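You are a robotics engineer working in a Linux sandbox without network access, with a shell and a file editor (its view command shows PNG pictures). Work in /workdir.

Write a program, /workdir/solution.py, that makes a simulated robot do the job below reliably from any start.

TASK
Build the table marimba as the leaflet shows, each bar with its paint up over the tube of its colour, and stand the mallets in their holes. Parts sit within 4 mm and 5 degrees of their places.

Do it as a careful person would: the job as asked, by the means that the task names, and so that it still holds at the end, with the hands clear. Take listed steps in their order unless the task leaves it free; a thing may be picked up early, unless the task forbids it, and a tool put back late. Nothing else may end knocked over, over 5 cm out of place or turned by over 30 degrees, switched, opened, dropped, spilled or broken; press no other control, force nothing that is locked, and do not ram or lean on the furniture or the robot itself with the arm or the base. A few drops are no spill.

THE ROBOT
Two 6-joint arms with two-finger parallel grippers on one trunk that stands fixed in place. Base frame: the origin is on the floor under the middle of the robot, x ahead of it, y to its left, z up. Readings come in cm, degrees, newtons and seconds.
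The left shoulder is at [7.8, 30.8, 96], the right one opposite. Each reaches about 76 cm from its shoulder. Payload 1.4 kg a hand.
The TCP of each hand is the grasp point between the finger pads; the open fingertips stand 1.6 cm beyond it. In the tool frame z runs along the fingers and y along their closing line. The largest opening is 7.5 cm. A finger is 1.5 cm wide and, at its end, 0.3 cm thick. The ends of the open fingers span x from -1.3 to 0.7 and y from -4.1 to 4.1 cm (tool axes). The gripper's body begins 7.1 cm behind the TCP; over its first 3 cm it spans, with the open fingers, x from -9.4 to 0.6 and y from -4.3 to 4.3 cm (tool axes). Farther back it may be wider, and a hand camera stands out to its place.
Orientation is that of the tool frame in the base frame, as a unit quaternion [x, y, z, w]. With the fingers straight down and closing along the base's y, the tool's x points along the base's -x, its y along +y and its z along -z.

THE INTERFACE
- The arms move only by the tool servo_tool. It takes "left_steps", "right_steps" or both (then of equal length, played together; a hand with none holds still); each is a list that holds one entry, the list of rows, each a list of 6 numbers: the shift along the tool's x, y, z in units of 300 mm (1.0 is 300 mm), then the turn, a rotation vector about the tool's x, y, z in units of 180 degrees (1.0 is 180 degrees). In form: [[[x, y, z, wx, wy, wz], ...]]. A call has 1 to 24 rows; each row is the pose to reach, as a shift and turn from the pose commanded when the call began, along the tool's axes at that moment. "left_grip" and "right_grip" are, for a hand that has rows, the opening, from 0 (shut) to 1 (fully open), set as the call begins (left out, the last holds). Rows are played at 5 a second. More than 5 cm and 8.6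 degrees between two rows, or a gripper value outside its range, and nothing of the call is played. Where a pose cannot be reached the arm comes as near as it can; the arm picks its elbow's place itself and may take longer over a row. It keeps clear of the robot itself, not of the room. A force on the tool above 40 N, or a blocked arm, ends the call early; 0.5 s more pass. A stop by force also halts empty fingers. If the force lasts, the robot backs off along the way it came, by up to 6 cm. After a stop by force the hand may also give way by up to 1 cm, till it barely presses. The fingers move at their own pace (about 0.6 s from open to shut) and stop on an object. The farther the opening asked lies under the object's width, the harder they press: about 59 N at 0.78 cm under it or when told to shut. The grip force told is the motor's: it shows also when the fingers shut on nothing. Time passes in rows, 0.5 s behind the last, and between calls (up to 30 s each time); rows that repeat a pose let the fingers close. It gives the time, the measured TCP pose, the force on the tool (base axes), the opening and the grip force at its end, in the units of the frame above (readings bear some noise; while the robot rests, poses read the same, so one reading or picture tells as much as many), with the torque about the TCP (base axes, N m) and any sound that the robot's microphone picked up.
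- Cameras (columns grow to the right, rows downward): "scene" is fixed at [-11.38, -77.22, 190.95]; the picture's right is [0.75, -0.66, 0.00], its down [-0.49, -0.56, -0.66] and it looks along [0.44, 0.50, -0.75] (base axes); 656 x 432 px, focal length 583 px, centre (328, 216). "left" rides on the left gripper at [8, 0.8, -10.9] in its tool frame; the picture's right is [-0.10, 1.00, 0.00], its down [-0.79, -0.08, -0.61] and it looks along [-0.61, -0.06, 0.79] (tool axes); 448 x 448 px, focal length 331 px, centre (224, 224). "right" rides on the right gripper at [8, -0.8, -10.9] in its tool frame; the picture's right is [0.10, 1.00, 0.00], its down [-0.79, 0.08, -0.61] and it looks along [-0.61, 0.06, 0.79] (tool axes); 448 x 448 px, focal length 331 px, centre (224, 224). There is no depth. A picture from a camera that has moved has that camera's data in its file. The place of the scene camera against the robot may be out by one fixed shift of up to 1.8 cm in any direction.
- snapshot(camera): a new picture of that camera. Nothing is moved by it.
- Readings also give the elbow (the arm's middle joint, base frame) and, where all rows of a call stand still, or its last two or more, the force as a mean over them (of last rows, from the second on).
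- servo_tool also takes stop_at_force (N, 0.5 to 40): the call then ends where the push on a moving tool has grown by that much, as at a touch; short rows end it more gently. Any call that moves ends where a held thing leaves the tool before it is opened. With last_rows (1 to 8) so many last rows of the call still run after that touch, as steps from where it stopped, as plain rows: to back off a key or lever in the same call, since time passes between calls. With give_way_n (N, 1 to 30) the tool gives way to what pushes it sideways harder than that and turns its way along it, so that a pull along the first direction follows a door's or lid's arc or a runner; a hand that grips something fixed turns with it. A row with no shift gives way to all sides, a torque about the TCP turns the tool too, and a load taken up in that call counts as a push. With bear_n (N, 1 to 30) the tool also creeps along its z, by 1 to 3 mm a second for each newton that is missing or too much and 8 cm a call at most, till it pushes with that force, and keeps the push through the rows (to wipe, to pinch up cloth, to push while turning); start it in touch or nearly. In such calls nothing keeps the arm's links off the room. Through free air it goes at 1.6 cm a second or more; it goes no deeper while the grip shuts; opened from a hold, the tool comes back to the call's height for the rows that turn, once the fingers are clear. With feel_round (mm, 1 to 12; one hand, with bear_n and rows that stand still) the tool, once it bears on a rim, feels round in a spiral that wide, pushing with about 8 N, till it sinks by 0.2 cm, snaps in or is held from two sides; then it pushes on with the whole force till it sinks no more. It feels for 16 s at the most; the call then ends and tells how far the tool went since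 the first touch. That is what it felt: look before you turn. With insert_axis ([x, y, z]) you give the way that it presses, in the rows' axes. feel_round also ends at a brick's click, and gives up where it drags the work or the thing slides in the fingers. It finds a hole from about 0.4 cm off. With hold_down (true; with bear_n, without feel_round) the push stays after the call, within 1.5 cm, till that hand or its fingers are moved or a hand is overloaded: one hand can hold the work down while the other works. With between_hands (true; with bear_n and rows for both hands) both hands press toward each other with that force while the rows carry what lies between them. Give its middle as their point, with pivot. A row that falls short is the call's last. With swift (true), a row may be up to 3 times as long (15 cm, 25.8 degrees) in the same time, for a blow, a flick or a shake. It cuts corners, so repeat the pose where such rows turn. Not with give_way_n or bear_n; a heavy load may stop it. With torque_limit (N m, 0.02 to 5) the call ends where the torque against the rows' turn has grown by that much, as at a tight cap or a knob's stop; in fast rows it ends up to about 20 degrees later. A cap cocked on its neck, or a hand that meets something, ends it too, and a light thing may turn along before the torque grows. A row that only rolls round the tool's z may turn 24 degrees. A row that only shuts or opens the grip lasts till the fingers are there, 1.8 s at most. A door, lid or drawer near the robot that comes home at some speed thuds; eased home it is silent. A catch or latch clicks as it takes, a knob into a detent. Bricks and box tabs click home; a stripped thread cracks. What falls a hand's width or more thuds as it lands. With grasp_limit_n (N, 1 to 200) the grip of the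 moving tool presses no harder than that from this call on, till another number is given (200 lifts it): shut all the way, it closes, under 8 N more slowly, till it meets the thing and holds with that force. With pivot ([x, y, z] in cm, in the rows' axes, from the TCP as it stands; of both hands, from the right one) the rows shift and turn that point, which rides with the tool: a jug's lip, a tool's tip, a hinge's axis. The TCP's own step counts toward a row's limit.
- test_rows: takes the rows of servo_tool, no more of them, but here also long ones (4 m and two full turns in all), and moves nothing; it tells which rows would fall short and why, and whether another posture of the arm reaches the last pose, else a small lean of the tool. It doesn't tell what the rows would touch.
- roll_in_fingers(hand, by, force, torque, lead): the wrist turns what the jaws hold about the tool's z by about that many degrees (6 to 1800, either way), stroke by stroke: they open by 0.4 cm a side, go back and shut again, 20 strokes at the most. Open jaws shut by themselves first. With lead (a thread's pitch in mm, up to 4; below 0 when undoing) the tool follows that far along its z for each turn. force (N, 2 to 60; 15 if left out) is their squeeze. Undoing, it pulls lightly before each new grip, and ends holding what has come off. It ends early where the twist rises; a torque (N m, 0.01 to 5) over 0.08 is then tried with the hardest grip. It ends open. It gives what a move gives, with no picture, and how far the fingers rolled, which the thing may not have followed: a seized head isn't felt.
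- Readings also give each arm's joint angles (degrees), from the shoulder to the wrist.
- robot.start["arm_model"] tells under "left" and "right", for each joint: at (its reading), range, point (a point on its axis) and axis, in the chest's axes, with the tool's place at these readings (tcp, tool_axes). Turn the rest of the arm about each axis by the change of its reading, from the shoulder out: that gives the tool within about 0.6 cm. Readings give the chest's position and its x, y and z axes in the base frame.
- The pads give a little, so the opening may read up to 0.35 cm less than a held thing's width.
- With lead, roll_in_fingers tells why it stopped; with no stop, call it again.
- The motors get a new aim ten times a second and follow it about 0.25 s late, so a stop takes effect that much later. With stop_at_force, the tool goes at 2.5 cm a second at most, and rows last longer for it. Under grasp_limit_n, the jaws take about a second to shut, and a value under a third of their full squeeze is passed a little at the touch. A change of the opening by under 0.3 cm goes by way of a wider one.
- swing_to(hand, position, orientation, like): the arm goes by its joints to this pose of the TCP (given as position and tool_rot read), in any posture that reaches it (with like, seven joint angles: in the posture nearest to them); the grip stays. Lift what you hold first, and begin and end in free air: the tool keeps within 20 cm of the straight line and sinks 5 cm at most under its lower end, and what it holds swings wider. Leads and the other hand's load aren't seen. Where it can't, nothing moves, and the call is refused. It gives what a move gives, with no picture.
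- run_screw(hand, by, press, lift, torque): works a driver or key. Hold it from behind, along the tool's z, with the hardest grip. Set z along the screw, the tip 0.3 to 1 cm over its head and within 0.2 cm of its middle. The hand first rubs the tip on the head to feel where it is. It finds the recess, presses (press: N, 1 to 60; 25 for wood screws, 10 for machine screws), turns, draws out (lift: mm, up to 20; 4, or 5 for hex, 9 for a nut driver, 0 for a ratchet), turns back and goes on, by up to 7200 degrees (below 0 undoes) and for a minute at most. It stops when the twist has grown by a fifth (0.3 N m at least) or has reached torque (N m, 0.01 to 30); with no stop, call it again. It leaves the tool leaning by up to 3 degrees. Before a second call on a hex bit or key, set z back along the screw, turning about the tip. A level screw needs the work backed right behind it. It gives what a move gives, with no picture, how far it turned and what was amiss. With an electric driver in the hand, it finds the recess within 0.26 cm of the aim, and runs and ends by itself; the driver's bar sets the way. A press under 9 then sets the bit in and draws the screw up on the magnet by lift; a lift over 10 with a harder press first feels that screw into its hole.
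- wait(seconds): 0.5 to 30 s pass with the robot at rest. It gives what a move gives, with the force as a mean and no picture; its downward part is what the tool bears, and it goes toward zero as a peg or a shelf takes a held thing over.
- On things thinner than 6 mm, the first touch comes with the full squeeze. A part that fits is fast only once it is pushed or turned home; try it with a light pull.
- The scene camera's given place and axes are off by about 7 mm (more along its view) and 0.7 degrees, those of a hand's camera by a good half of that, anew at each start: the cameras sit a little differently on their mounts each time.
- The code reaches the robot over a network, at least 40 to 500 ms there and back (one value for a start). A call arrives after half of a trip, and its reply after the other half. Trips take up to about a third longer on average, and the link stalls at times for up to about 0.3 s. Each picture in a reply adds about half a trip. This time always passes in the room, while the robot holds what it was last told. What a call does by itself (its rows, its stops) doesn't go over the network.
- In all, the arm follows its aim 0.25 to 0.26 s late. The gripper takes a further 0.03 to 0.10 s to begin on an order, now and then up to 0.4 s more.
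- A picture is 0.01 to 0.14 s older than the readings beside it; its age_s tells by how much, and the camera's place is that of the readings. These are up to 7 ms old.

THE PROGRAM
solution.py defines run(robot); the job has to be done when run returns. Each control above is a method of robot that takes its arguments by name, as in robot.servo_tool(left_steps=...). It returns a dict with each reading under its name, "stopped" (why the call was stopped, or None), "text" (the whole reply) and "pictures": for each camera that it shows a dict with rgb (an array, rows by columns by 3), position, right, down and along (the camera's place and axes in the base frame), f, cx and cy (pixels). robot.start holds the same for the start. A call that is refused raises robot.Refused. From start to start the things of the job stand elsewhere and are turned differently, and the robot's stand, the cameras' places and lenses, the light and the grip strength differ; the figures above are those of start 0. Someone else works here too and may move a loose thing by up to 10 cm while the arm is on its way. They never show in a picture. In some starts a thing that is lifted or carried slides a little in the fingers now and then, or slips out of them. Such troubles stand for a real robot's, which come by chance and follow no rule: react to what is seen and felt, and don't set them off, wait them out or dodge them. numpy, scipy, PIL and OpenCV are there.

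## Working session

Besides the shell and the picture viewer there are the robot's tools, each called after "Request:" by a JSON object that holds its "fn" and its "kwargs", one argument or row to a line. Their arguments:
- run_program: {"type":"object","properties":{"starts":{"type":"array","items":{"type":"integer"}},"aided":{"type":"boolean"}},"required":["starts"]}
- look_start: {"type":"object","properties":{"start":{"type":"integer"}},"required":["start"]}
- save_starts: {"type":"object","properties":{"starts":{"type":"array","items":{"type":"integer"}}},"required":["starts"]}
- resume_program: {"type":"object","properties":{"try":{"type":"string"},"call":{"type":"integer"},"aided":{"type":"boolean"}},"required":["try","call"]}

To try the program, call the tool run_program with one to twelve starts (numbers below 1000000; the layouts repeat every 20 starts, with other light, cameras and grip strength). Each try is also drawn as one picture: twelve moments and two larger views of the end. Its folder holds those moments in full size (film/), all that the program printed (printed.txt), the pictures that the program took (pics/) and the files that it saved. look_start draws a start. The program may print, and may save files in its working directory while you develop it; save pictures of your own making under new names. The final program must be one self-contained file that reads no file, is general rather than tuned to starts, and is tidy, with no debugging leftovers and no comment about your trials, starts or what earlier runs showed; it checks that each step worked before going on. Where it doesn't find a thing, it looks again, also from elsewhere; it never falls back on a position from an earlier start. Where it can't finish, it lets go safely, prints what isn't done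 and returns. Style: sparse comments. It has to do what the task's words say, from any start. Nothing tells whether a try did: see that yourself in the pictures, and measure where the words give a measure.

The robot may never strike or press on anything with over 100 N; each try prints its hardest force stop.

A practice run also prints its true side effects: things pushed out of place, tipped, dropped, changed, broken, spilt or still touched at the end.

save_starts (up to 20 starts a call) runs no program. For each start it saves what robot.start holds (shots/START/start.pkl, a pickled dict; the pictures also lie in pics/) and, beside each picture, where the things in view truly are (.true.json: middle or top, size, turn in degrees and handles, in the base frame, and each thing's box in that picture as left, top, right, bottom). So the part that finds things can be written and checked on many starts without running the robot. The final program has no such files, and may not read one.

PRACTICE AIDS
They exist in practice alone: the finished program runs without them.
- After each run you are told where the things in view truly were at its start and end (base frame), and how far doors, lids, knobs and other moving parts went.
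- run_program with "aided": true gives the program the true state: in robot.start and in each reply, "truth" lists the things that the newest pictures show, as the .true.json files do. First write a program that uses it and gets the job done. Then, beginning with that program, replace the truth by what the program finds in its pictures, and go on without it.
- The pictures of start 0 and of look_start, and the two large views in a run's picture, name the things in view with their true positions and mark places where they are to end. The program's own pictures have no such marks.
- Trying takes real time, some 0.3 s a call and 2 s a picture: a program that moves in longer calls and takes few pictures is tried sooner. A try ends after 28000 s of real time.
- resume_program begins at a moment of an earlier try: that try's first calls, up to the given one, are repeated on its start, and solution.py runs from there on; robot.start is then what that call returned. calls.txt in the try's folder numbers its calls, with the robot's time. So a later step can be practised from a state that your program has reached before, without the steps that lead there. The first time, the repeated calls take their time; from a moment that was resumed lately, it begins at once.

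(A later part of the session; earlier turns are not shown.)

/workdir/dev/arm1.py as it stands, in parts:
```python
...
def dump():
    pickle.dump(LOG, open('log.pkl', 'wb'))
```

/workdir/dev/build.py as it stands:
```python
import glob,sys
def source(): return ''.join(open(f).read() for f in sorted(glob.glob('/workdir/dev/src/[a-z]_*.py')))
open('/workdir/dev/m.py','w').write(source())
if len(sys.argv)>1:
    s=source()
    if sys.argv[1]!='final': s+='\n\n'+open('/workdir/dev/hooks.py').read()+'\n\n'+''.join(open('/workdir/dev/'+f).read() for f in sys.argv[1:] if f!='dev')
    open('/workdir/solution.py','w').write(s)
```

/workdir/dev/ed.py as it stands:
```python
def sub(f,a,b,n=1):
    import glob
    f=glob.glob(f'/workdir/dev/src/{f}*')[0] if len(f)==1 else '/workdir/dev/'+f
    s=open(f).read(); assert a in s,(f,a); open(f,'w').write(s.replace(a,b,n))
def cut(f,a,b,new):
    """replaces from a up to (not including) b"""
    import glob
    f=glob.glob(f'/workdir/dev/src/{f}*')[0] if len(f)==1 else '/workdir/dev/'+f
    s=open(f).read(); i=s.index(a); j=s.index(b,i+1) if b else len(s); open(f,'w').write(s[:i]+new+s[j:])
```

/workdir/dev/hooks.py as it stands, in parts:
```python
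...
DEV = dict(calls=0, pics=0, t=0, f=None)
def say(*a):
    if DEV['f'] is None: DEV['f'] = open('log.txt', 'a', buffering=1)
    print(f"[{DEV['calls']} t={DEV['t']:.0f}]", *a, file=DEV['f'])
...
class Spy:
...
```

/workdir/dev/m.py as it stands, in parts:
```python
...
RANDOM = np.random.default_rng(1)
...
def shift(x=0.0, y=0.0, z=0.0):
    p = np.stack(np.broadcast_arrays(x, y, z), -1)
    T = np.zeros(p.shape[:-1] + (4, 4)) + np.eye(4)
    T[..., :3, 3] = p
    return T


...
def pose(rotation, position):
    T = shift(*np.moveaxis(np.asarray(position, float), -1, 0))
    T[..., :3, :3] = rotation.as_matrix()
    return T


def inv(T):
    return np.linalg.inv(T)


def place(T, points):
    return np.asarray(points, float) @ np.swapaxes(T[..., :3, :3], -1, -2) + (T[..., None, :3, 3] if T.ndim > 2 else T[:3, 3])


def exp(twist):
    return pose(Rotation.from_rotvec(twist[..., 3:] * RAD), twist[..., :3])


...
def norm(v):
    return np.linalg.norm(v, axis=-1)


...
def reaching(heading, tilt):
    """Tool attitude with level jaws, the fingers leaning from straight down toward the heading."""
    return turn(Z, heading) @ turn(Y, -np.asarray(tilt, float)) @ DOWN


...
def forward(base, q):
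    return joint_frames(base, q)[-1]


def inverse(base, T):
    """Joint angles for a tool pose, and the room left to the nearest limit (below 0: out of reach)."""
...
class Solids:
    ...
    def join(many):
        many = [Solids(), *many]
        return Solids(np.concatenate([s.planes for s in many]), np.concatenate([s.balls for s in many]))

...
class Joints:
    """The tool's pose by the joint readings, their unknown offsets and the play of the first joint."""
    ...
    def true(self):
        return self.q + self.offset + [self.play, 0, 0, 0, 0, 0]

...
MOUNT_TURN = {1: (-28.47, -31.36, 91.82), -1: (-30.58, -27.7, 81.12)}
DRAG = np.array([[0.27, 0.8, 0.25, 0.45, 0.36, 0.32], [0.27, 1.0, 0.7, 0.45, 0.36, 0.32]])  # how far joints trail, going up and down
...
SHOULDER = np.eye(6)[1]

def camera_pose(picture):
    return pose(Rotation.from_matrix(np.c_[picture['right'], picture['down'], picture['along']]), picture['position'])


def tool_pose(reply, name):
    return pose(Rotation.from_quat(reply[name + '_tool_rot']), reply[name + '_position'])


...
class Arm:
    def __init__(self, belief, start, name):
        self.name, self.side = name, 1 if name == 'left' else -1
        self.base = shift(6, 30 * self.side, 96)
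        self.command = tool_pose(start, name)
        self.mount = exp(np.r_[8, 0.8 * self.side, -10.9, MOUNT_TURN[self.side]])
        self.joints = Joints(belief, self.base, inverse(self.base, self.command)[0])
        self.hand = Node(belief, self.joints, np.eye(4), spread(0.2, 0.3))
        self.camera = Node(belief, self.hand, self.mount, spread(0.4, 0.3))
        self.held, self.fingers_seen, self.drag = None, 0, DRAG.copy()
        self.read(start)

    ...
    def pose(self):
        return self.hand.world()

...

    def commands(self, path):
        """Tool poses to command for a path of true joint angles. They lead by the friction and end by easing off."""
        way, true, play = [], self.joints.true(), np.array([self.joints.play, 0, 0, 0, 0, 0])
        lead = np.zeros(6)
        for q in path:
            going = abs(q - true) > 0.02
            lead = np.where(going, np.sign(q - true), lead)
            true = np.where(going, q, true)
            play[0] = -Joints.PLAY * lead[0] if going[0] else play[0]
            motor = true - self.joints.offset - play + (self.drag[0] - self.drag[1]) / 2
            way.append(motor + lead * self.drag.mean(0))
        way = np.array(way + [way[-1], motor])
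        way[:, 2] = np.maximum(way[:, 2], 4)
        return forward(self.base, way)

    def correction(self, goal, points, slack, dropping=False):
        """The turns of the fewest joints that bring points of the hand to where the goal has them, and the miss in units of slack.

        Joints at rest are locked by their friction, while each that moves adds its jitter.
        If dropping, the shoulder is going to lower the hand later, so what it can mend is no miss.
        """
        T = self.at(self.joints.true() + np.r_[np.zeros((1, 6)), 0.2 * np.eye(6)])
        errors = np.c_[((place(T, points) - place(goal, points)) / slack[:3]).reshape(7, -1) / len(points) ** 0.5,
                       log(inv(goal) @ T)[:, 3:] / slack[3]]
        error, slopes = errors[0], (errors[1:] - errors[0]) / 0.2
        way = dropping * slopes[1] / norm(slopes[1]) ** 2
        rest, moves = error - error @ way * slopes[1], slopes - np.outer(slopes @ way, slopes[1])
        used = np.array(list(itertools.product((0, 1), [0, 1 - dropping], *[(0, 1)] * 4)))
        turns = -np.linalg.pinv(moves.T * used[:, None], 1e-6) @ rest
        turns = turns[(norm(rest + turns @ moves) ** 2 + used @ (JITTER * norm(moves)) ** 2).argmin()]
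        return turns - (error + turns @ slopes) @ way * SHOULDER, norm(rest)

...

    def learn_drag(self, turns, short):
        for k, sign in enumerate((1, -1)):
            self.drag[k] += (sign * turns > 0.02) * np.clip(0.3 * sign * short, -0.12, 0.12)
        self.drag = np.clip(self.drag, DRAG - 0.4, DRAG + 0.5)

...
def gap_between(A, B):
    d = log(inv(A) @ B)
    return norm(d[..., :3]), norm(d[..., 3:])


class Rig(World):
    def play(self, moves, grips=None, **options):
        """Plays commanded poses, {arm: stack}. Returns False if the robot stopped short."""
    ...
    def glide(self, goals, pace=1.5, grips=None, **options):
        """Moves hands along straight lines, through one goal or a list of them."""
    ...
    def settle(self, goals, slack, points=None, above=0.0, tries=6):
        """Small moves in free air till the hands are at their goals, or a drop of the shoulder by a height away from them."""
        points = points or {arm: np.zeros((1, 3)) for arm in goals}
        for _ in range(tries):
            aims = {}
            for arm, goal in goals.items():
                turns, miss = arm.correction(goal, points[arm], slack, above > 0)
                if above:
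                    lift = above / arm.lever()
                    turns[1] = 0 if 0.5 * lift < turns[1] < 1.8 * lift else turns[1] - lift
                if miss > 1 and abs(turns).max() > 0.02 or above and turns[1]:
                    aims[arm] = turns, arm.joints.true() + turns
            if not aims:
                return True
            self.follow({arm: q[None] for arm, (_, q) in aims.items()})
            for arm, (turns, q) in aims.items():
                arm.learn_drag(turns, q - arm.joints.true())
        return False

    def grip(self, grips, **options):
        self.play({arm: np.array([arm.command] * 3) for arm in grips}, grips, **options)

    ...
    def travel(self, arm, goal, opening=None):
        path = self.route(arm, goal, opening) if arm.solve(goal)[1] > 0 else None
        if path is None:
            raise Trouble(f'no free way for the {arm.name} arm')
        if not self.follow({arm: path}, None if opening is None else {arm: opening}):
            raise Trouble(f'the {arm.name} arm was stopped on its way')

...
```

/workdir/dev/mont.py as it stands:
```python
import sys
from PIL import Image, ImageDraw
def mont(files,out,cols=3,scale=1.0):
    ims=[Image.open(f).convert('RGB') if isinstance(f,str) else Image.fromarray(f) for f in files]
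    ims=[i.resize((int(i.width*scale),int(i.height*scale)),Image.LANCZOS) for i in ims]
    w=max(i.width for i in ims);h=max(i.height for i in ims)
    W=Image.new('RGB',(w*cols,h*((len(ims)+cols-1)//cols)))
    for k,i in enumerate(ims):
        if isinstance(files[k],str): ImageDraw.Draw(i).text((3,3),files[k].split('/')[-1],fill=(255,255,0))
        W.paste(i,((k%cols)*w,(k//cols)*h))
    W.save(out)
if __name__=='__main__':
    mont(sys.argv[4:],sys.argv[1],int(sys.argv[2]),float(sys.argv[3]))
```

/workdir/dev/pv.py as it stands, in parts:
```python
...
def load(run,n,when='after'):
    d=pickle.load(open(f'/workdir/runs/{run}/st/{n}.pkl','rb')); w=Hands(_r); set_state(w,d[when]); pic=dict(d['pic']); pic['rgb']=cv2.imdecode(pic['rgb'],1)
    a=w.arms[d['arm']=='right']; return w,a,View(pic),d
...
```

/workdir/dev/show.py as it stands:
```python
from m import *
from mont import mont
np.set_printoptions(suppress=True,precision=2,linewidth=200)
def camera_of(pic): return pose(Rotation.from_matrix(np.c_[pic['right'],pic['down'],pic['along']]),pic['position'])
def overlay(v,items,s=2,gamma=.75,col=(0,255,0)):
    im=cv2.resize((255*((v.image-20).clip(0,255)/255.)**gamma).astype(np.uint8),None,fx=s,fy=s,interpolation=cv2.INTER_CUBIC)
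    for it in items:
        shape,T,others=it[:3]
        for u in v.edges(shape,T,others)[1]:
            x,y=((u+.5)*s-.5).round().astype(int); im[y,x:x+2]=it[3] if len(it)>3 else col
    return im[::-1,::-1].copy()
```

```bash
cd /workdir/dev; python - <<'E'
from show import *
import pickle
rec=pickle.load(open('../runs/010_start0/rec.pkl','rb')); base=shift(6,30,96); mount=exp(np.r_[8,.8,-10.9,MOUNT_TURN[1]])
print(rec[0][1]['text']); 
g0=None
for tag,r,p in rec:
    q=inverse(base,tool_pose(r,'left'))[0]; qc=inverse(base,camera_pose(p)@inv(mount))[0]
    g=cv2.cvtColor(p['rgb'],cv2.COLOR_RGB2GRAY).astype(np.float32)[10:170]
    s=cv2.phaseCorrelate(g0,g,cv2.createHanningWindow(g.shape[::-1],cv2.CV_32F))[0] if g0 is not None else (0,0); g0=g.copy()
    print(tag[:5],np.array(r['left_joint angles']),q,qc-q,np.array(s))
E
```

```text
t: 4.1
left_position: [57.78, 13.91, 95.08]
left_tool_rot: [0.085, 0.95, -0.026, 0.298]
left_force: [-0.2, 0.7, 0.1]
left_torque: [0.0, 0.01, 0.01]
left_width: 0.0
left_gripper_force: 43.3
left_joint angles: [18.1, 40.0, 0.0, 61.2, 44.2, 94.5, 6.5]
left_elbow: [24.0, 24.1, 116.22]
right_position: [28.83, -16.97, 99.76]
right_tool_rot: [0.001, 1.0, 0.005, 0.003]
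right_force: [0.1, 0.8, 0.5]
right_torque: [0.0, 0.01, 0.01]
right_width: 7.5
right_gripper_force: 0.1
right_joint angles: [25.4, 6.1, 0.0, 94.2, 79.3, 89.6, 25.5]
right_elbow: [10.32, -27.91, 122.31]
left joints allow a turn about the tool's z of: [120.0, -110.0]
chest position: [0.01, 0.01, 96.01]
chest axes: [[1.0, 0.0, 0.0], [0.0, 1.0, 0.0], [0.0, 0.0, 1.0]]
start [18.1 40.   0.  61.2 44.2 94.5  6.5] [-18.14  40.08  47.33  58.03   4.58   6.49] [ 0.02 -0.14  0.27 -0.18 -0.11  0.06] [0 0]
wait [18.1 40.1  0.  61.2 44.2 94.5  6.5] [-18.13  40.1   47.33  58.02   4.57   6.48] [ 0.01 -0.13  0.23 -0.15 -0.1   0.07] [ 0.08 -0.1 ]
wait [18.1 40.1  0.  61.2 44.2 94.5  6.5] [-18.13  40.1   47.33  58.02   4.57   6.48] [ 0.01 -0.14  0.25 -0.17 -0.1   0.07] [ 0.  -0.1]
wait [18.1 40.1  0.  61.2 44.2 94.5  6.5] [-18.14  40.11  47.31  58.02   4.58   6.49] [ 0.01 -0.15  0.26 -0.18 -0.1   0.07] [ 0.01 -0.12]
tiny [18.1 40.1  0.  61.1 44.2 94.5  6.5] [-18.14  40.11  47.28  58.05   4.58   6.49] [ 0.01 -0.15  0.29 -0.21 -0.1   0.07] [ 0.06 -0.04]
tiny [18.1 40.1  0.  61.1 44.2 94.5  6.5] [-18.13  40.14  47.24  58.06   4.58   6.48] [ 0.01 -0.16  0.28 -0.2  -0.1   0.07] [-0.07 -0.07]
tiny [18.1 40.1  0.  61.1 44.2 94.5  6.5] [-18.15  40.02  47.47  57.84   4.61   6.49] [ 0.03 -0.05  0.05  0.02 -0.14  0.06] [ 0.02 -0.04]
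tiny [18.1 40.1  0.  61.1 44.2 94.5  6.5] [-18.15  40.02  47.47  57.84   4.61   6.49] [ 0.03 -0.05  0.06  0.01 -0.13  0.06] [ 0.03 -0.1 ]
tiny [18.1 40.1  0.  61.1 44.2 94.5  6.5] [-18.15  40.02  47.45  57.86   4.61   6.49] [ 0.02 -0.05  0.08 -0.02 -0.13  0.07] [-0.06 -0.1 ]
tiny [18.1 40.1  0.  61.1 44.2 94.5  6.5] [-18.15  40.02  47.45  57.86   4.61   6.49] [ 0.02 -0.06  0.08 -0.02 -0.13  0.07] [ 0.07 -0.07]
tiny [18.1 40.1  0.  61.1 44.2 94.5  6.5] [-18.16  40.06  47.39  57.89   4.62   6.5 ] [ 0.02 -0.1   0.15 -0.06 -0.14  0.06] [ 0.04 -0.08]
tiny [18.1 40.   0.  61.1 44.2 94.5  6.5] [-18.11  40.05  47.35  57.92   4.59   6.45] [-0.01 -0.08  0.17 -0.1  -0.11  0.09] [-0.03 -0.03]
shoul [17.9 40.3  0.  61.1 44.3 94.5  6.5] [-17.93  40.37  47.2   58.1    4.46   6.46] [-0.02 -0.2   0.34 -0.2  -0.05  0.06] [0.18 3.33]
shoul [17.9 40.5  0.  61.  44.3 94.4  6.5] [-17.86  40.52  47.31  57.99   4.43   6.54] [-0.04 -0.05  0.06  0.    0.01 -0.  ] [0.1  2.66]
shoul [17.9 40.3  0.  61.1 44.2 94.5  6.5] [-17.85  40.3   47.26  58.01   4.46   6.49] [-0.03 -0.1   0.21 -0.1  -0.04  0.01] [-0.26 -2.79]
shoul [17.9 40.1  0.  61.1 44.2 94.5  6.5] [-17.91  40.03  47.37  57.92   4.54   6.5 ] [-0.01 -0.02  0.05 -0.03 -0.09  0.01] [-0.2  -3.51]
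shoul [18.  40.2  0.  61.1 44.2 94.5  6.5] [-18.03  40.26  47.27  58.05   4.53   6.53] [ 0.12 -0.12  0.19 -0.17 -0.11  0.01] [0.13 1.95]
shoul [18.  40.3  0.  61.3 44.  94.5  6.5] [-18.    40.41  47.41  57.86   4.49   6.52] [ 0.04 -0.16  0.29 -0.2  -0.08  0.03] [0.17 2.89]
shoul [18.  40.   0.  61.3 44.  94.5  6.5] [-18.02  39.99  47.64  57.7    4.57   6.49] [ 0.02 -0.06  0.15 -0.03 -0.11  0.05] [-0.24 -2.95]
shoul [18.  39.4  0.  61.4 44.5 94.5  6.5] [-18.02  39.37  47.7   58.15   4.59   6.47] [ 0.06 -0.11  0.16 -0.08 -0.11  0.04] [-0.67 -4.49]
shoul [18.  39.4  0.  61.7 44.2 94.5  6.5] [-17.98  39.35  47.93  57.93   4.57   6.44] [ 0.02  0.    0.04 -0.05 -0.11  0.08] [-0.24  0.71]
shoul [17.9 39.9  0.  61.6 44.4 94.5  6.5] [-17.93  39.82  47.9   57.98   4.59   6.54] [-0.    0.02 -0.06  0.07 -0.14 -0.03] [0.3  6.37]
roll [17.9 39.8  0.  61.6 44.2 94.6  8.5] [-17.9   39.8   47.87  57.94   4.48   8.46] [-0.01 -0.07  0.13 -0.09  0.02  0.1 ] [2.27 0.02]
roll [17.9 39.8  0.  61.6 44.3 94.6  6.8] [-17.91  39.83  47.79  58.06   4.54   6.77] [-0.   -0.06  0.1  -0.09 -0.03  0.08] [-2.11  0.02]
roll [18.  39.8  0.  61.6 44.3 94.6  8.6] [-18.01  39.79  47.87  57.98   4.68   8.63] [ 0.04 -0.04  0.03  0.02 -0.15  0.02] [2.16 1.02]
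roll [17.9 39.8  0.  61.6 44.3 94.7  6.8] [-17.88  39.86  47.78  58.06   4.63   6.71] [-0.02 -0.13  0.17 -0.13  0.    0.08] [-3.37  0.39]
roll [17.9 39.8  0.  61.5 44.3 94.7  8.4] [-17.89  39.88  47.72  58.06   4.72   8.5 ] [ 0.01 -0.13  0.17 -0.11 -0.06 -0.01] [2.19 0.79]
roll [18.  39.8  0.  61.2 44.6 94.8  6.6] [-17.95  39.89  47.26  58.57   4.71   6.52] [ 0.02 -0.11  0.28 -0.27 -0.    0.08] [-2.34 -2.09]
```

```bash
cd /workdir/dev; cat > x5.py <<'E'
def run(robot):
    w = Rig(Spy(robot)); rec = []; V = int(_os.getcwd().split('start')[-1])
    arm = w.arms[0]; T = shift(58, 14, 97) @ reaching(-10, 35)
    w.travel(arm, T, 0)
    def go(tag, poses, **o):
        w.play({arm: np.array(poses)}, **o); r = DEV['reply']
        rec.append((tag, arm.command.copy(), {k: v for k, v in r.items() if k != 'pictures'}))
    if V == 0:
        for amp in (.01, .03, .06, .1, .3):
            c = arm.commands(arm.joints.true()[None])[-1]; go('c', [c])
            for k in range(14): go(f'ob{amp}', [shift(z=amp) @ c, c])
        c = arm.commands(arm.joints.true()[None])[-1]; go('c', [c])
        for k in range(14): go('long', [shift(z=.1) @ c, c] * 8)
        for k in range(14): go('hold', [shift(z=.1) @ c] + [c] * 8)
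    else:
        for tag, step, n, o in (('1x1', .1, 1, {}), ('10x.1', .01, 10, {}), ('1x.2', .02, 1, {}), ('stop', .1, 1, dict(stop_at_force=30)), ('4x1', .1, 4, {})):
            w.glide({arm: T}); c = arm.command
            for k in range(3): c = shift(z=-.8) @ c; go('pre', [c])
            for k in range(20 if n != 4 else 12):
                rows = [shift(z=-step * (i + 1)) @ c for i in range(n)]; c = rows[-1]; go(tag, rows, **o)
    _pk.dump(rec, open('rec.pkl', 'wb'))
E
python build.py x5.py
```

```text
(no output)
```

Request:
{"fn": "run_program", "kwargs": {
  "starts": [0,1]
}}

```text
start 0: the program ran to its end; ended at 172 s after 105 calls; force stops 0; side effects: none; picture: runs/011_start0/film.png
truly, at the start (base frame, cm): marimba frame middle [63.3, -0.7, 80.5], turned -99.0 degrees; pin rail middle [44.7, -1.2, 76.2], turned -94.0 degrees; marimba mallet middle [38.4, 13.9, 76.6], turned -3.0 degrees; pin rail middle [49.2, -1.0, 76.2], turned -90.0 degrees; marimba mallet middle [37.8, -10.4, 76.6], turned -5.0 degrees; red-rimmed bamboo tube middle [45.0, 32.7, 78.2], turned -89.0 degrees; red-tipped marimba bar middle [64.4, 35.8, 74.9], turned 2.0 degrees; orange-rimmed bamboo tube middle [44.0, 25.2, 77.8], turned -90.0 degrees; orange-tipped marimba bar middle [72.7, -38.0, 74.9], turned 9.0 degrees; yellow-rimmed bamboo tube middle [44.0, -38.4, 77.4], turned -90.0 degrees; yellow-tipped marimba bar middle [50.6, 35.3, 74.9], turned 1.0 degrees; green-rimmed bamboo tube middle [42.5, 48.1, 77.2], turned -69.0 degrees; green-tipped marimba bar middle [72.1, 34.0, 74.9], turned -10.0 degrees; teal-rimmed bamboo tube middle [38.6, -26.9, 76.9], turned -80.0 degrees; teal-tipped marimba bar middle [50.4, -34.3, 74.9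], turned 3.0 degrees; blue-rimmed bamboo tube middle [39.2, 30.8, 76.6], turned -90.0 degrees
truly, at the end (base frame, cm): marimba frame middle [63.3, -0.7, 80.5], turned -99.0 degrees; pin rail middle [44.7, -1.2, 76.2], turned -94.0 degrees; marimba mallet middle [38.4, 13.9, 76.6], turned -3.0 degrees; pin rail middle [49.2, -1.0, 76.2], turned -90.0 degrees; marimba mallet middle [37.8, -10.4, 76.6], turned -5.0 degrees; red-rimmed bamboo tube middle [45.0, 32.7, 78.2], turned -89.0 degrees; red-tipped marimba bar middle [64.4, 35.8, 74.9], turned 2.0 degrees; orange-rimmed bamboo tube middle [44.0, 25.2, 77.8], turned -90.0 degrees; orange-tipped marimba bar middle [72.7, -38.0, 74.9], turned 9.0 degrees; yellow-rimmed bamboo tube middle [44.0, -38.4, 77.4], turned -90.0 degrees; yellow-tipped marimba bar middle [50.6, 35.3, 74.9], turned 1.0 degrees; green-rimmed bamboo tube middle [42.5, 48.1, 77.2], turned -69.0 degrees; green-tipped marimba bar middle [72.1, 34.0, 74.9], turned -10.0 degrees; teal-rimmed bamboo tube middle [38.6, -26.9, 76.9], turned -80.0 degrees; teal-tipped marimba bar middle [50.4, -34.3, 74.9], turned 3.0 degrees; blue-rimmed bamboo tube middle [39.2, 30.8, 76.6], turned -90.0 degrees

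start 1: the program ran to its end; ended at 164 s after 113 calls; force stops 0; side effects: none; picture: runs/011_start1/film.png
truly, at the start (base frame, cm): marimba frame middle [63.2, -1.2, 80.5], turned -84.0 degrees; pin rail middle [44.9, -0.9, 76.2], turned -93.0 degrees; marimba mallet middle [39.0, 10.3, 76.6], turned 0.0 degrees; pin rail middle [49.4, -3.6, 76.2], turned -91.0 degrees; marimba mallet middle [37.5, -11.9, 76.6], turned 4.0 degrees; red-rimmed bamboo tube middle [44.0, 36.4, 78.2], turned -90.0 degrees; red-tipped marimba bar middle [63.1, 33.6, 74.9], turned 1.0 degrees; orange-rimmed bamboo tube middle [43.3, 24.9, 77.8], turned -71.0 degrees; orange-tipped marimba bar middle [74.9, -36.2, 74.9], turned 16.0 degrees; yellow-rimmed bamboo tube middle [44.0, -38.4, 77.4], turned -90.0 degrees; yellow-tipped marimba bar middle [50.8, 34.8, 74.9], turned -6.0 degrees; green-rimmed bamboo tube middle [49.7, 50.6, 77.2], turned -109.0 degrees; green-tipped marimba bar middle [68.9, 33.6, 74.9], turned -2.0 degrees; teal-rimmed bamboo tube middle [43.1, -26.6, 76.9], turned -72.0 degrees; teal-tipped marimba bar middle [49.5, -39.2, 74.9], turned -1.0 degrees; blue-rimmed bamboo tube middle [36.8, 30.0, 76.6], turned -96.0 degrees
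truly, at the end (base frame, cm): marimba frame middle [63.2, -1.2, 80.5], turned -84.0 degrees; pin rail middle [44.9, -0.9, 76.2], turned -93.0 degrees; marimba mallet middle [39.0, 10.3, 76.6], turned 0.0 degrees; pin rail middle [49.4, -3.6, 76.2], turned -91.0 degrees; marimba mallet middle [37.5, -11.9, 76.6], turned 4.0 degrees; red-rimmed bamboo tube middle [44.0, 36.4, 78.2], turned -90.0 degrees; red-tipped marimba bar middle [63.1, 33.6, 74.9], turned 1.0 degrees; orange-rimmed bamboo tube middle [43.3, 24.9, 77.8], turned -71.0 degrees; orange-tipped marimba bar middle [74.9, -36.2, 74.9], turned 16.0 degrees; yellow-rimmed bamboo tube middle [44.0, -38.4, 77.4], turned -90.0 degrees; yellow-tipped marimba bar middle [50.8, 34.8, 74.9], turned -6.0 degrees; green-rimmed bamboo tube middle [49.7, 50.6, 77.2], turned -109.0 degrees; green-tipped marimba bar middle [68.9, 33.6, 74.9], turned -2.0 degrees; teal-rimmed bamboo tube middle [43.1, -26.6, 76.9], turned -72.0 degrees; teal-tipped marimba bar middle [49.5, -39.2, 74.9], turned -1.0 degrees; blue-rimmed bamboo tube middle [36.8, 30.0, 76.6], turned -96.0 degrees
```

```bash
cd /workdir/dev; python - <<'E'
from show import *
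import pickle
base=shift(6,30,96)
for k in (0,1):
  rec=pickle.load(open(f'../runs/011_start{k}/rec.pkl','rb'))
  for tag in dict.fromkeys(r[0] for r in rec):
    if tag in('c','pre'): continue
    R=[r for r in rec if r[0]==tag]; c=np.array([r[1] for r in R]); T=np.array([tool_pose(r[2],'left') for r in R]); J=np.array([r[2]['left_joint angles'] for r in R])[:,[0,1,3,4,5,6]]*[-1,1,1,1,1,1]+[0,0,-13.7,13.7,-90,0]
    qc=inverse(base,c)[0]; F=np.array([r[2]['left_force'] for r in R])
    print(tag,'cart sd mm',10*(T-c)[:,:3,3].std(0),'joint sd',(J-qc).std(0),'pose-joint sd',(inverse(base,T)[0]-J).std(0),'F sd',F.std(0))
    for j in (1,2,3): print('    ',j,' '.join(f'{v:5.2f}' for v in (J-qc)[:,j]))
E
```

```text
ob0.01 cart sd mm [0.13 0.36 0.22] joint sd [0.05 0.05 0.04 0.03 0.   0.  ] pose-joint sd [0.03 0.06 0.13 0.1  0.07 0.05] F sd [0.81 0.43 0.57]
     1  0.08  0.08  0.08  0.08 -0.02 -0.02  0.08  0.08 -0.02 -0.02 -0.02 -0.02 -0.02 -0.02
     2  0.36  0.36  0.36  0.26  0.36  0.36  0.26  0.26  0.36  0.36  0.36  0.36  0.36  0.36
     3 -0.08 -0.08 -0.08 -0.08 -0.08 -0.08 -0.08 -0.08 -0.08 -0.08 -0.08 -0.18 -0.18 -0.08
ob0.03 cart sd mm [0.11 0.21 0.21] joint sd [0.03 0.   0.04 0.03 0.   0.  ] pose-joint sd [0.02 0.05 0.1  0.07 0.02 0.02] F sd [0.79 0.48 0.54]
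     1  0.08  0.08  0.08  0.08  0.08  0.08  0.08  0.08  0.08  0.08  0.08  0.08  0.08  0.08
     2  0.29  0.29  0.29  0.19  0.19  0.19  0.19  0.19  0.19  0.19  0.19  0.19  0.19  0.19
     3 -0.09  0.01  0.01  0.01  0.01  0.01  0.01  0.01  0.01  0.01  0.01  0.01  0.01  0.01
ob0.06 cart sd mm [0.35 0.29 0.86] joint sd [0.03 0.03 0.2  0.09 0.   0.  ] pose-joint sd [0.02 0.07 0.14 0.1  0.02 0.03] F sd [1.12 0.46 0.44]
     1  0.02  0.02  0.02  0.02  0.02  0.02  0.02  0.02  0.02  0.12  0.02  0.02  0.02  0.02
     2  0.46  0.46  0.46  0.46  0.26  0.26  0.26  0.26  0.16 -0.04 -0.04 -0.04 -0.04 -0.04
     3 -0.30 -0.20 -0.20 -0.20 -0.10 -0.10 -0.10 -0.10 -0.10  0.00  0.00  0.00  0.00  0.00
ob0.1 cart sd mm [0.13 0.32 0.68] joint sd [0.04 0.05 0.19 0.15 0.03 0.  ] pose-joint sd [0.03 0.04 0.09 0.07 0.03 0.03] F sd [1.09 0.58 0.53]
     1  0.16  0.16  0.16  0.16  0.06  0.16  0.16  0.06  0.16  0.16  0.16  0.06  0.06  0.06
     2  0.03 -0.07  0.03  0.03  0.13  0.23  0.23  0.53  0.43  0.43  0.43  0.43  0.43  0.43
     3  0.16  0.26  0.16  0.16  0.16 -0.04 -0.04 -0.14 -0.14 -0.14 -0.14 -0.14 -0.14 -0.14
ob0.3 cart sd mm [0.39 0.45 0.53] joint sd [0.06 0.03 0.08 0.11 0.03 0.  ] pose-joint sd [0.04 0.07 0.15 0.12 0.05 0.03] F sd [1.18 0.5  0.85]
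     1  0.14  0.24  0.14  0.14  0.14  0.14  0.14  0.14  0.24  0.14  0.14  0.14  0.14  0.14
     2  0.16 -0.04 -0.04 -0.04 -0.04 -0.14 -0.14 -0.14 -0.14 -0.14 -0.14 -0.14 -0.14 -0.04
     3  0.05  0.25  0.25  0.25  0.35  0.35  0.35  0.35  0.35  0.35  0.25  0.25  0.05  0.05
long cart sd mm [0.26 0.37 0.24] joint sd [0.05 0.05 0.07 0.06 0.   0.  ] pose-joint sd [0.03 0.05 0.09 0.08 0.05 0.02] F sd [0.81 0.4  0.76]
     1  0.18  0.08  0.18  0.18  0.18  0.08  0.08  0.18  0.18  0.18  0.08  0.18  0.08  0.18
     2 -0.43 -0.43 -0.43 -0.43 -0.43 -0.33 -0.43 -0.53 -0.53 -0.53 -0.53 -0.53 -0.33 -0.43
     3  0.35  0.35  0.35  0.45  0.35  0.35  0.45  0.45  0.45  0.45  0.45  0.55  0.45  0.45
hold cart sd mm [0.31 0.24 0.81] joint sd [0.05 0.05 0.19 0.08 0.   0.  ] pose-joint sd [0.04 0.03 0.1  0.09 0.02 0.03] F sd [0.59 0.7  0.54]
     1  0.18  0.18  0.18  0.18  0.18  0.18  0.18  0.18  0.08  0.08  0.08  0.08  0.08  0.08
     2 -0.43 -0.43 -0.43 -0.43 -0.43 -0.43 -0.43 -0.43 -0.03 -0.03 -0.03 -0.03 -0.03 -0.13
     3  0.45  0.45  0.45  0.45  0.45  0.45  0.45  0.45  0.25  0.35  0.35  0.25  0.25  0.35
1x1 cart sd mm [0.39 0.33 1.05] joint sd [0.04 0.06 0.15 0.11 0.   0.04] pose-joint sd [0.03 0.06 0.11 0.1  0.05 0.06] F sd [0.78 0.47 0.32]
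     1  0.50  0.41  0.41  0.42  0.42  0.43  0.43  0.43  0.43  0.43  0.43  0.42  0.42  0.41  0.40  0.30  0.29  0.28  0.37  0.25
     2 -0.12  0.04 -0.20 -0.33 -0.47 -0.40 -0.33 -0.26 -0.29 -0.21 -0.44 -0.26 -0.08 -0.29 -0.31 -0.12 -0.24 -0.45 -0.66 -0.16
     3  0.49  0.22  0.45  0.49  0.52  0.44  0.57  0.50  0.63  0.45  0.48  0.40  0.33  0.55  0.57  0.50  0.52  0.64  0.76  0.38
10x.1 cart sd mm [0.33 0.25 0.79] joint sd [0.04 0.12 0.19 0.12 0.05 0.  ] pose-joint sd [0.03 0.05 0.08 0.09 0.05 0.05] F sd [0.57 0.4  0.42]
     1  0.29  0.30  0.31  0.31  0.32  0.22  0.22  0.22  0.22  0.22  0.22  0.12  0.11  0.10  0.10  0.09  0.08 -0.03 -0.04 -0.05
     2 -0.12  0.14  0.40  0.17  0.03  0.30  0.07  0.24  0.41  0.19 -0.03  0.14  0.43  0.31  0.09  0.18  0.37  0.55  0.65  0.44
     3  0.39  0.12  0.15  0.28  0.21  0.14  0.37  0.10  0.03  0.15  0.38  0.20  0.13  0.15  0.27  0.20  0.12 -0.06 -0.04  0.08
1x.2 cart sd mm [0.52 0.2  0.71] joint sd [0.05 0.03 0.14 0.08 0.   0.  ] pose-joint sd [0.03 0.06 0.1  0.13 0.04 0.01] F sd [0.49 0.46 0.48]
     1 -0.01 -0.01 -0.01 -0.01 -0.01 -0.01 -0.00 -0.10 -0.00  0.00  0.00  0.00  0.00  0.01  0.01  0.01  0.01  0.01 -0.09  0.01
     2  0.18  0.13  0.08  0.13  0.08  0.03 -0.01  0.04 -0.01 -0.06 -0.11 -0.05 -0.00 -0.05 -0.10 -0.14 -0.19 -0.24 -0.29 -0.33
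     3  0.40  0.45  0.50  0.54  0.59  0.64  0.68  0.43  0.48  0.52  0.57  0.61  0.46  0.51  0.55  0.60  0.55  0.59  0.64  0.68
stop cart sd mm [0.42 0.4  1.29] joint sd [0.04 0.06 0.22 0.12 0.   0.02] pose-joint sd [0.04 0.07 0.13 0.13 0.05 0.04] F sd [0.65 0.48 0.4 ]
     1  0.29  0.30  0.31  0.31  0.32  0.32  0.32  0.22  0.32  0.32  0.32  0.22  0.21  0.20  0.20  0.19  0.18  0.17  0.16  0.15
     2  0.28  0.04 -0.10 -0.13 -0.27 -0.40 -0.43 -0.26 -0.49 -0.71 -0.53 -0.16 -0.37 -0.09 -0.21 -0.32 -0.33 -0.55 -0.35 -0.36
     3  0.29  0.52  0.55  0.48  0.61  0.64  0.67  0.60  0.73  0.75  0.68  0.40  0.63  0.45  0.47  0.60  0.62  0.84  0.56  0.68
4x1 cart sd mm [0.44 0.28 2.84] joint sd [0.03 0.29 0.12 0.1  0.   0.  ] pose-joint sd [0.02 0.07 0.12 0.12 0.04 0.05] F sd [0.99 0.45 0.61]
     1  0.11  0.12  0.12 -0.01 -0.05 -0.11 -0.18 -0.27 -0.38 -0.49 -0.63 -0.77
     2  0.27  0.34  0.34  0.28  0.24  0.43  0.34 -0.02  0.34  0.22  0.23  0.06
     3  0.08  0.00  0.20  0.10  0.08 -0.05  0.01  0.26 -0.10  0.14  0.16  0.18
```

```bash
cd /workdir/dev; cat > x5.py <<'E'
def run(robot):
    w = Rig(Spy(robot)); rec = []; V = int(_os.getcwd().split('start')[-1])
    arm = w.arms[0]; T = shift(60, 12, 94) @ reaching(-10, 38)
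    w.travel(arm, T, 0)
    def go(tag, qs, **o):
        w.play({arm: forward(arm.base, np.array(qs))}, **o); r = DEV['reply']
        rec.append((tag, arm.command.copy(), {k: v for k, v in r.items() if k != 'pictures'}))
    c = inverse(arm.base, arm.commands(arm.joints.true()[None])[-1])[0]; go('c', [c]); S = SHOULDER; P = np.eye(6)[3]
    ramp = np.r_[1:7, 6:-1:-1][:, None] / 6
    for k in range(14): go('in band fast', [c + S * .6 * (-1) ** k] * 2 + [c])
    for k in range(14): go('moving fast', [c + S * 1.4 * (-1) ** k] * 2 + [c])
    for k in range(14): go('moving slow', c + S * 1.4 * (-1) ** k * ramp)
    for k in range(14): go('no ease', [c + S * 1.4 * (-1) ** k] * 2)
    for k in range(14): go('wrist fast', [c + P * .9 * (-1) ** k] * 2 + [c])
    for k in range(14): go('wrist slow', c + P * .9 * (-1) ** k * ramp)
    _pk.dump(rec, open('rec.pkl', 'wb'))
E
python build.py x5.py
```

```text
(no output)
```

Request:
{"fn": "run_program", "kwargs": {
  "starts": [0]
}}

```text
start 0: the program ran to its end; ended at 166 s after 86 calls; force stops 0; side effects: none; picture: runs/012_start0/film.png
truly, at the start (base frame, cm): marimba frame middle [63.3, -0.7, 80.5], turned -99.0 degrees; pin rail middle [44.7, -1.2, 76.2], turned -94.0 degrees; marimba mallet middle [38.4, 13.9, 76.6], turned -3.0 degrees; pin rail middle [49.2, -1.0, 76.2], turned -90.0 degrees; marimba mallet middle [37.8, -10.4, 76.6], turned -5.0 degrees; red-rimmed bamboo tube middle [45.0, 32.7, 78.2], turned -89.0 degrees; red-tipped marimba bar middle [64.4, 35.8, 74.9], turned 2.0 degrees; orange-rimmed bamboo tube middle [44.0, 25.2, 77.8], turned -90.0 degrees; orange-tipped marimba bar middle [72.7, -38.0, 74.9], turned 9.0 degrees; yellow-rimmed bamboo tube middle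 [44.0, -38.4, 77.4], turned -90.0 degrees; yellow-tipped marimba bar middle [50.6, 35.3, 74.9], turned 1.0 degrees; green-rimmed bamboo tube middle [42.5, 48.1, 77.2], turned -69.0 degrees; green-tipped marimba bar middle [72.1, 34.0, 74.9], turned -10.0 degrees; teal-rimmed bamboo tube middle [38.6, -26.9, 76.9], turned -80.0 degrees; teal-tipped marimba bar middle [50.4, -34.3, 74.9], turned 3.0 degrees; blue-rimmed bamboo tube middle [39.2, 30.8, 76.6], turned -90.0 degrees
truly, at the end (base frame, cm): marimba frame middle [63.3, -0.7, 80.5], turned -99.0 degrees; pin rail middle [44.7, -1.2, 76.2], turned -94.0 degrees; marimba mallet middle [38.4, 13.9, 76.6], turned -3.0 degrees; pin rail middle [49.2, -1.0, 76.2], turned -90.0 degrees; marimba mallet middle [37.8, -10.4, 76.6], turned -5.0 degrees; red-rimmed bamboo tube middle [45.0, 32.7, 78.2], turned -89.0 degrees; red-tipped marimba bar middle [64.4, 35.8, 74.9], turned 2.0 degrees; orange-rimmed bamboo tube middle [44.0, 25.2, 77.8], turned -90.0 degrees; orange-tipped marimba bar middle [72.7, -38.0, 74.9], turned 9.0 degrees; yellow-rimmed bamboo tube middle [44.0, -38.4, 77.4], turned -90.0 degrees; yellow-tipped marimba bar middle [50.6, 35.3, 74.9], turned 1.0 degrees; green-rimmed bamboo tube middle [42.5, 48.1, 77.2], turned -69.0 degrees; green-tipped marimba bar middle [72.1, 34.0, 74.9], turned -10.0 degrees; teal-rimmed bamboo tube middle [38.6, -26.9, 76.9], turned -80.0 degrees; teal-tipped marimba bar middle [50.4, -34.3, 74.9], turned 3.0 degrees; blue-rimmed bamboo tube middle [39.2, 30.8, 76.6], turned -90.0 degrees
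```

```bash
cd /workdir/dev; python - <<'E'
from show import *
import pickle
base=shift(6,30,96)
for k in (0,):
  rec=pickle.load(open(f'../runs/012_start{k}/rec.pkl','rb')); qc=inverse(base,rec[0][1])[0]; print(qc)
  for tag in dict.fromkeys(r[0] for r in rec):
    if tag in('c','pre'): continue
    R=[r for r in rec if r[0]==tag]; J=np.array([r[2]['left_joint angles'] for r in R])[:,[0,1,3,4,5,6]]*[-1,1,1,1,1,1]+[0,0,-13.7,13.7,-90,0]
    print(tag)
    for j in (0,1,2,3): print('    ',j,' '.join(f'{v:5.2f}' for v in (J-qc)[:,j]))
E
```

```text
[-19.65  44.25  43.26  54.66   5.66   7.54]
in band fast
     0  0.15  0.15  0.05  0.15  0.05  0.05  0.05  0.15  0.25  0.15  0.05  0.05  0.15  0.05
     1  0.15  0.15  0.15  0.05  0.15  0.15  0.15  0.05  0.15  0.05  0.05  0.05  0.15  0.05
     2  0.14  0.04  0.04  0.14  0.24  0.14  0.04  0.14 -0.16  0.04  0.04 -0.06  0.14  0.24
     3  0.14  0.24  0.14 -0.06  0.24  0.14  0.24  0.14  0.54 -0.06  0.14  0.14  0.04 -0.06
moving fast
     0  0.15  0.15  0.05  0.25  0.15  0.05  0.15  0.05 -0.05  0.05  0.05  0.05  0.15  0.25
     1  0.05 -0.45  0.25  0.15  0.35  0.25  0.25  0.15  0.45 -0.15 -0.05 -0.15 -0.05 -0.05
     2  0.14  0.34  0.44 -0.26 -0.16  0.04 -0.06  0.04 -0.16 -0.06  0.14 -0.06  0.24  0.24
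     3  0.24  0.04 -0.16  0.24  0.24 -0.16  0.24  0.14  0.14  0.04 -0.16  0.14  0.24  0.14
moving slow
     0  0.05  0.05  0.05 -0.05  0.05  0.05  0.05  0.05  0.05  0.05  0.15  0.05  0.15  0.15
     1  0.35 -0.25  0.55 -0.55  0.65 -0.55  0.75 -0.35  0.65 -0.15  0.35  0.05  0.15 -0.25
     2 -0.26  0.34  0.04  0.34 -0.06  0.44  0.14  0.04 -0.16  0.24  0.24  0.04  0.24  0.04
     3  0.44 -0.06  0.34  0.04  0.34 -0.06  0.24  0.04  0.04 -0.36 -0.16 -0.06  0.14  0.24
no ease
     0  0.15 -0.05  0.05  0.05  0.15  0.05  0.05  0.15  0.05  0.15  0.05  0.15  0.05  0.15
     1  0.55 -0.15  0.65  0.05  0.75  0.35  0.35 -0.05  0.25 -0.05  0.05  0.05  0.35  0.15
     2  0.24  0.14 -0.06  0.14 -0.76 -0.36  0.34  0.44  0.34  0.54  1.14  0.74  0.44  0.14
     3 -0.26  0.04  0.04 -0.06  0.24  0.04 -0.46 -0.46 -0.36 -0.56 -0.86 -0.06 -0.06 -0.16
wrist fast
     0 -0.05  0.05  0.05  0.05  0.15  0.05  0.05  0.05  0.05  0.15 -0.05 -0.05 -0.05  0.05
     1  0.25  0.15  0.25  0.15  0.25  0.25  0.25  0.15  0.25  0.25  0.25  0.25  0.25  0.15
     2 -0.06 -0.06  0.14  0.24  0.24 -0.26  0.04  0.24  0.04  0.04 -0.06  0.04 -0.06 -0.06
     3  0.34  0.14  0.34 -0.76  0.04 -0.16  0.34 -0.56  0.64  0.04  0.34 -0.06  0.44 -0.46
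wrist slow
     0  0.05  0.05  0.05  0.05 -0.05  0.05  0.05 -0.05 -0.05  0.05  0.05  0.05  0.05  0.05
     1  0.15  0.25  0.15  0.15  0.15  0.15  0.15  0.15  0.15  0.15  0.15  0.15  0.15  0.05
     2  0.24 -0.16  0.24  0.44  0.24  0.24  0.04  0.04  0.24  0.34  0.14 -0.06 -0.26 -0.06
     3  0.24  0.24  0.34 -0.56 -0.16 -0.46  0.44 -0.36 -0.16 -0.76  0.04 -0.16  0.64 -0.46
```

```bash
cd /workdir/dev; python - <<'E'
from ed import *
cut('e',"DRAG =","\n\ndef camera_pose",'''DRAG = np.array([0.28, 1.0, 0.47, 0.45, 0.36, 0.32])  # joint friction: how far each joint trails its command
SAG = np.array([0, 0.1, 0.2, 0, 0, 0])
JITTER = np.array([0.07, 0.07, 0.15, 0.08, 0.05, 0.05])
SHOULDER = np.eye(6)[1]
''')
sub('e',"self.held, self.fingers_seen, self.drag = None, 0, DRAG.copy()","self.held, self.fingers_seen, self.lead = None, 0, np.zeros(6)")
cut('e',"    def commands(","    def correction(",'''    def commands(self, path):
        """Tool poses to command for a path of true joint angles. Each joint's command leads it by its friction."""
        way, true, play = [], self.joints.true(), np.array([self.joints.play, 0, 0, 0, 0, 0])
        for q in path:
            going = abs(q - true) > 0.02
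            self.lead, true = np.where(going, np.sign(q - true), self.lead), np.where(going, q, true)
            play[0] = -Joints.PLAY * self.lead[0] if going[0] else play[0]
            way.append(true - self.joints.offset - play - SAG + self.lead * DRAG)
        return self.commanded(way + way[-1:])

    def commanded(self, way):
        return forward(self.base, np.maximum(way, np.where(np.arange(6) == 2, 4, -999)))

    def nudged(self, turns, rows=1):
        """Commands for small turns of some joints, as steps on the last command; the other joints keep theirs."""
        lead = np.where(abs(turns) > 0.02, np.sign(turns), self.lead)
        q = inverse(self.base, self.command)[0] + 0.85 * (lead - self.lead) * (DRAG + [Joints.PLAY, 0, 0, 0, 0, 0])
        self.lead = lead
        return self.commanded(q + np.outer(np.r_[1:rows + 1, rows] / rows, turns))

''')
sub('e',"        turns = turns[(norm(rest + turns @ moves) ** 2 + used @ (JITTER * norm(moves)) ** 2).argmin()]",
"""        noise = (used + 2 * (turns * self.lead < -0.01)) @ (JITTER * norm(moves)) ** 2
        turns = turns[(norm(rest + turns @ moves) ** 2 + noise).argmin()]""")
cut('e',"\n    def learn_drag(",None,'')
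cut('g',"                    aims[arm] = turns","    def grip(",'''                    moves[arm] = arm.nudged(turns)
            if not moves:
                return True
            self.play(moves)
        return False

''')
sub('g',"            aims = {}\n","            moves = {}\n")
sub('g',"0.5 * lift < turns[1] < 1.8 * lift","0.35 * lift < turns[1] < 1.8 * lift")
E
cat > x4.py <<'E'
def run(robot):
    w = Rig(Spy(robot)); V = int(_os.getcwd().split('start')[-1]); rec = []; res = []
    nu = Arm.nudged
    def spy(arm, turns, *a):
        rec.append([arm.joints.true(), turns, arm.lead.copy()]); return nu(arm, turns, *a)
    Arm.nudged = spy; rd = Arm.read
    def read(arm, reply):
        rd(arm, reply)
        if rec and len(rec[-1]) == 3 and arm is w.arms[V % 2]: rec[-1].append(arm.joints.true())
    Arm.read = read
    try:
        arm = w.arms[V % 2]; s = arm.side
        T = shift(62, 10 * s, 95) @ reaching(-15 * s, 42) if V % 4 < 2 else shift(55, 20 * s, 95) @ reaching(-5 * s, 25)
        w.travel(arm, T); foot = place(inv(T), T[:3, 3] - [0, 0, 5])[None]
        for k in range(16):
            g = shift(*RANDOM.normal(size=3) * [.2, .2, .3]) @ T
            w.glide({arm: shift(z=2.2) @ T}); w.glide({arm: shift(z=.8) @ g}); n = len(rec); e0 = (place(arm.pose(), foot) - place(shift(z=.8) @ g, foot))[0]
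            ok = w.settle({arm: g}, (.05, .05, .05, 1.5), {arm: foot}, .4, 8); n = len(rec) - n
            turns, miss = arm.correction(g, foot, (.05, .05, .05, 1.5), True)
            w.play({arm: arm.nudged(SHOULDER * turns[1])})
            e = (place(arm.pose(), foot) - place(g, foot))[0]; res.append((ok, n, miss, *e, gap_between(g, arm.pose())[1], *e0))
    except Exception:
        say(_tb.format_exc()); print(_tb.format_exc())
    _pk.dump((rec, res), open('rec.pkl', 'wb'))
E
python build.py x4.py
cat > an9.py <<'E'
from show import *
import pickle,sys,glob
for f in sorted(glob.glob(f'../runs/{sys.argv[1]}_*/rec.pkl')):
    rec,res=pickle.load(open(f,'rb')); res=np.array(res,float)
    print(f,'ok',res[:,0].mean(),'n',res[:,1].astype(int),'\n  horiz mm',(10*norm(res[:,3:5])).round(1),'z rms',res[:,5].std().round(2),res[:,5].mean().round(2),'rot',res[:,6].max().round(1),'glide err',res[:,7:].mean(0),res[:,7:].std(0))
    b,d,l,a=(np.array([r[i] for r in rec]) for i in range(4)); e=(a-b-d)*np.where(abs(d)>.02,np.sign(d),l)
    for j in range(6):
        print('   ',j,' | '.join(f'{t} n{m.sum():3d} over {e[m,j].mean():+.2f}±{e[m,j].std():.2f}' if m.sum() else '' for t,m in (('on',(d*l)[:,j]>.02),('rev',(d*l)[:,j]<-.02),('rest',abs(d[:,j])<=.02))))
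E
```

```text
(no output)
```

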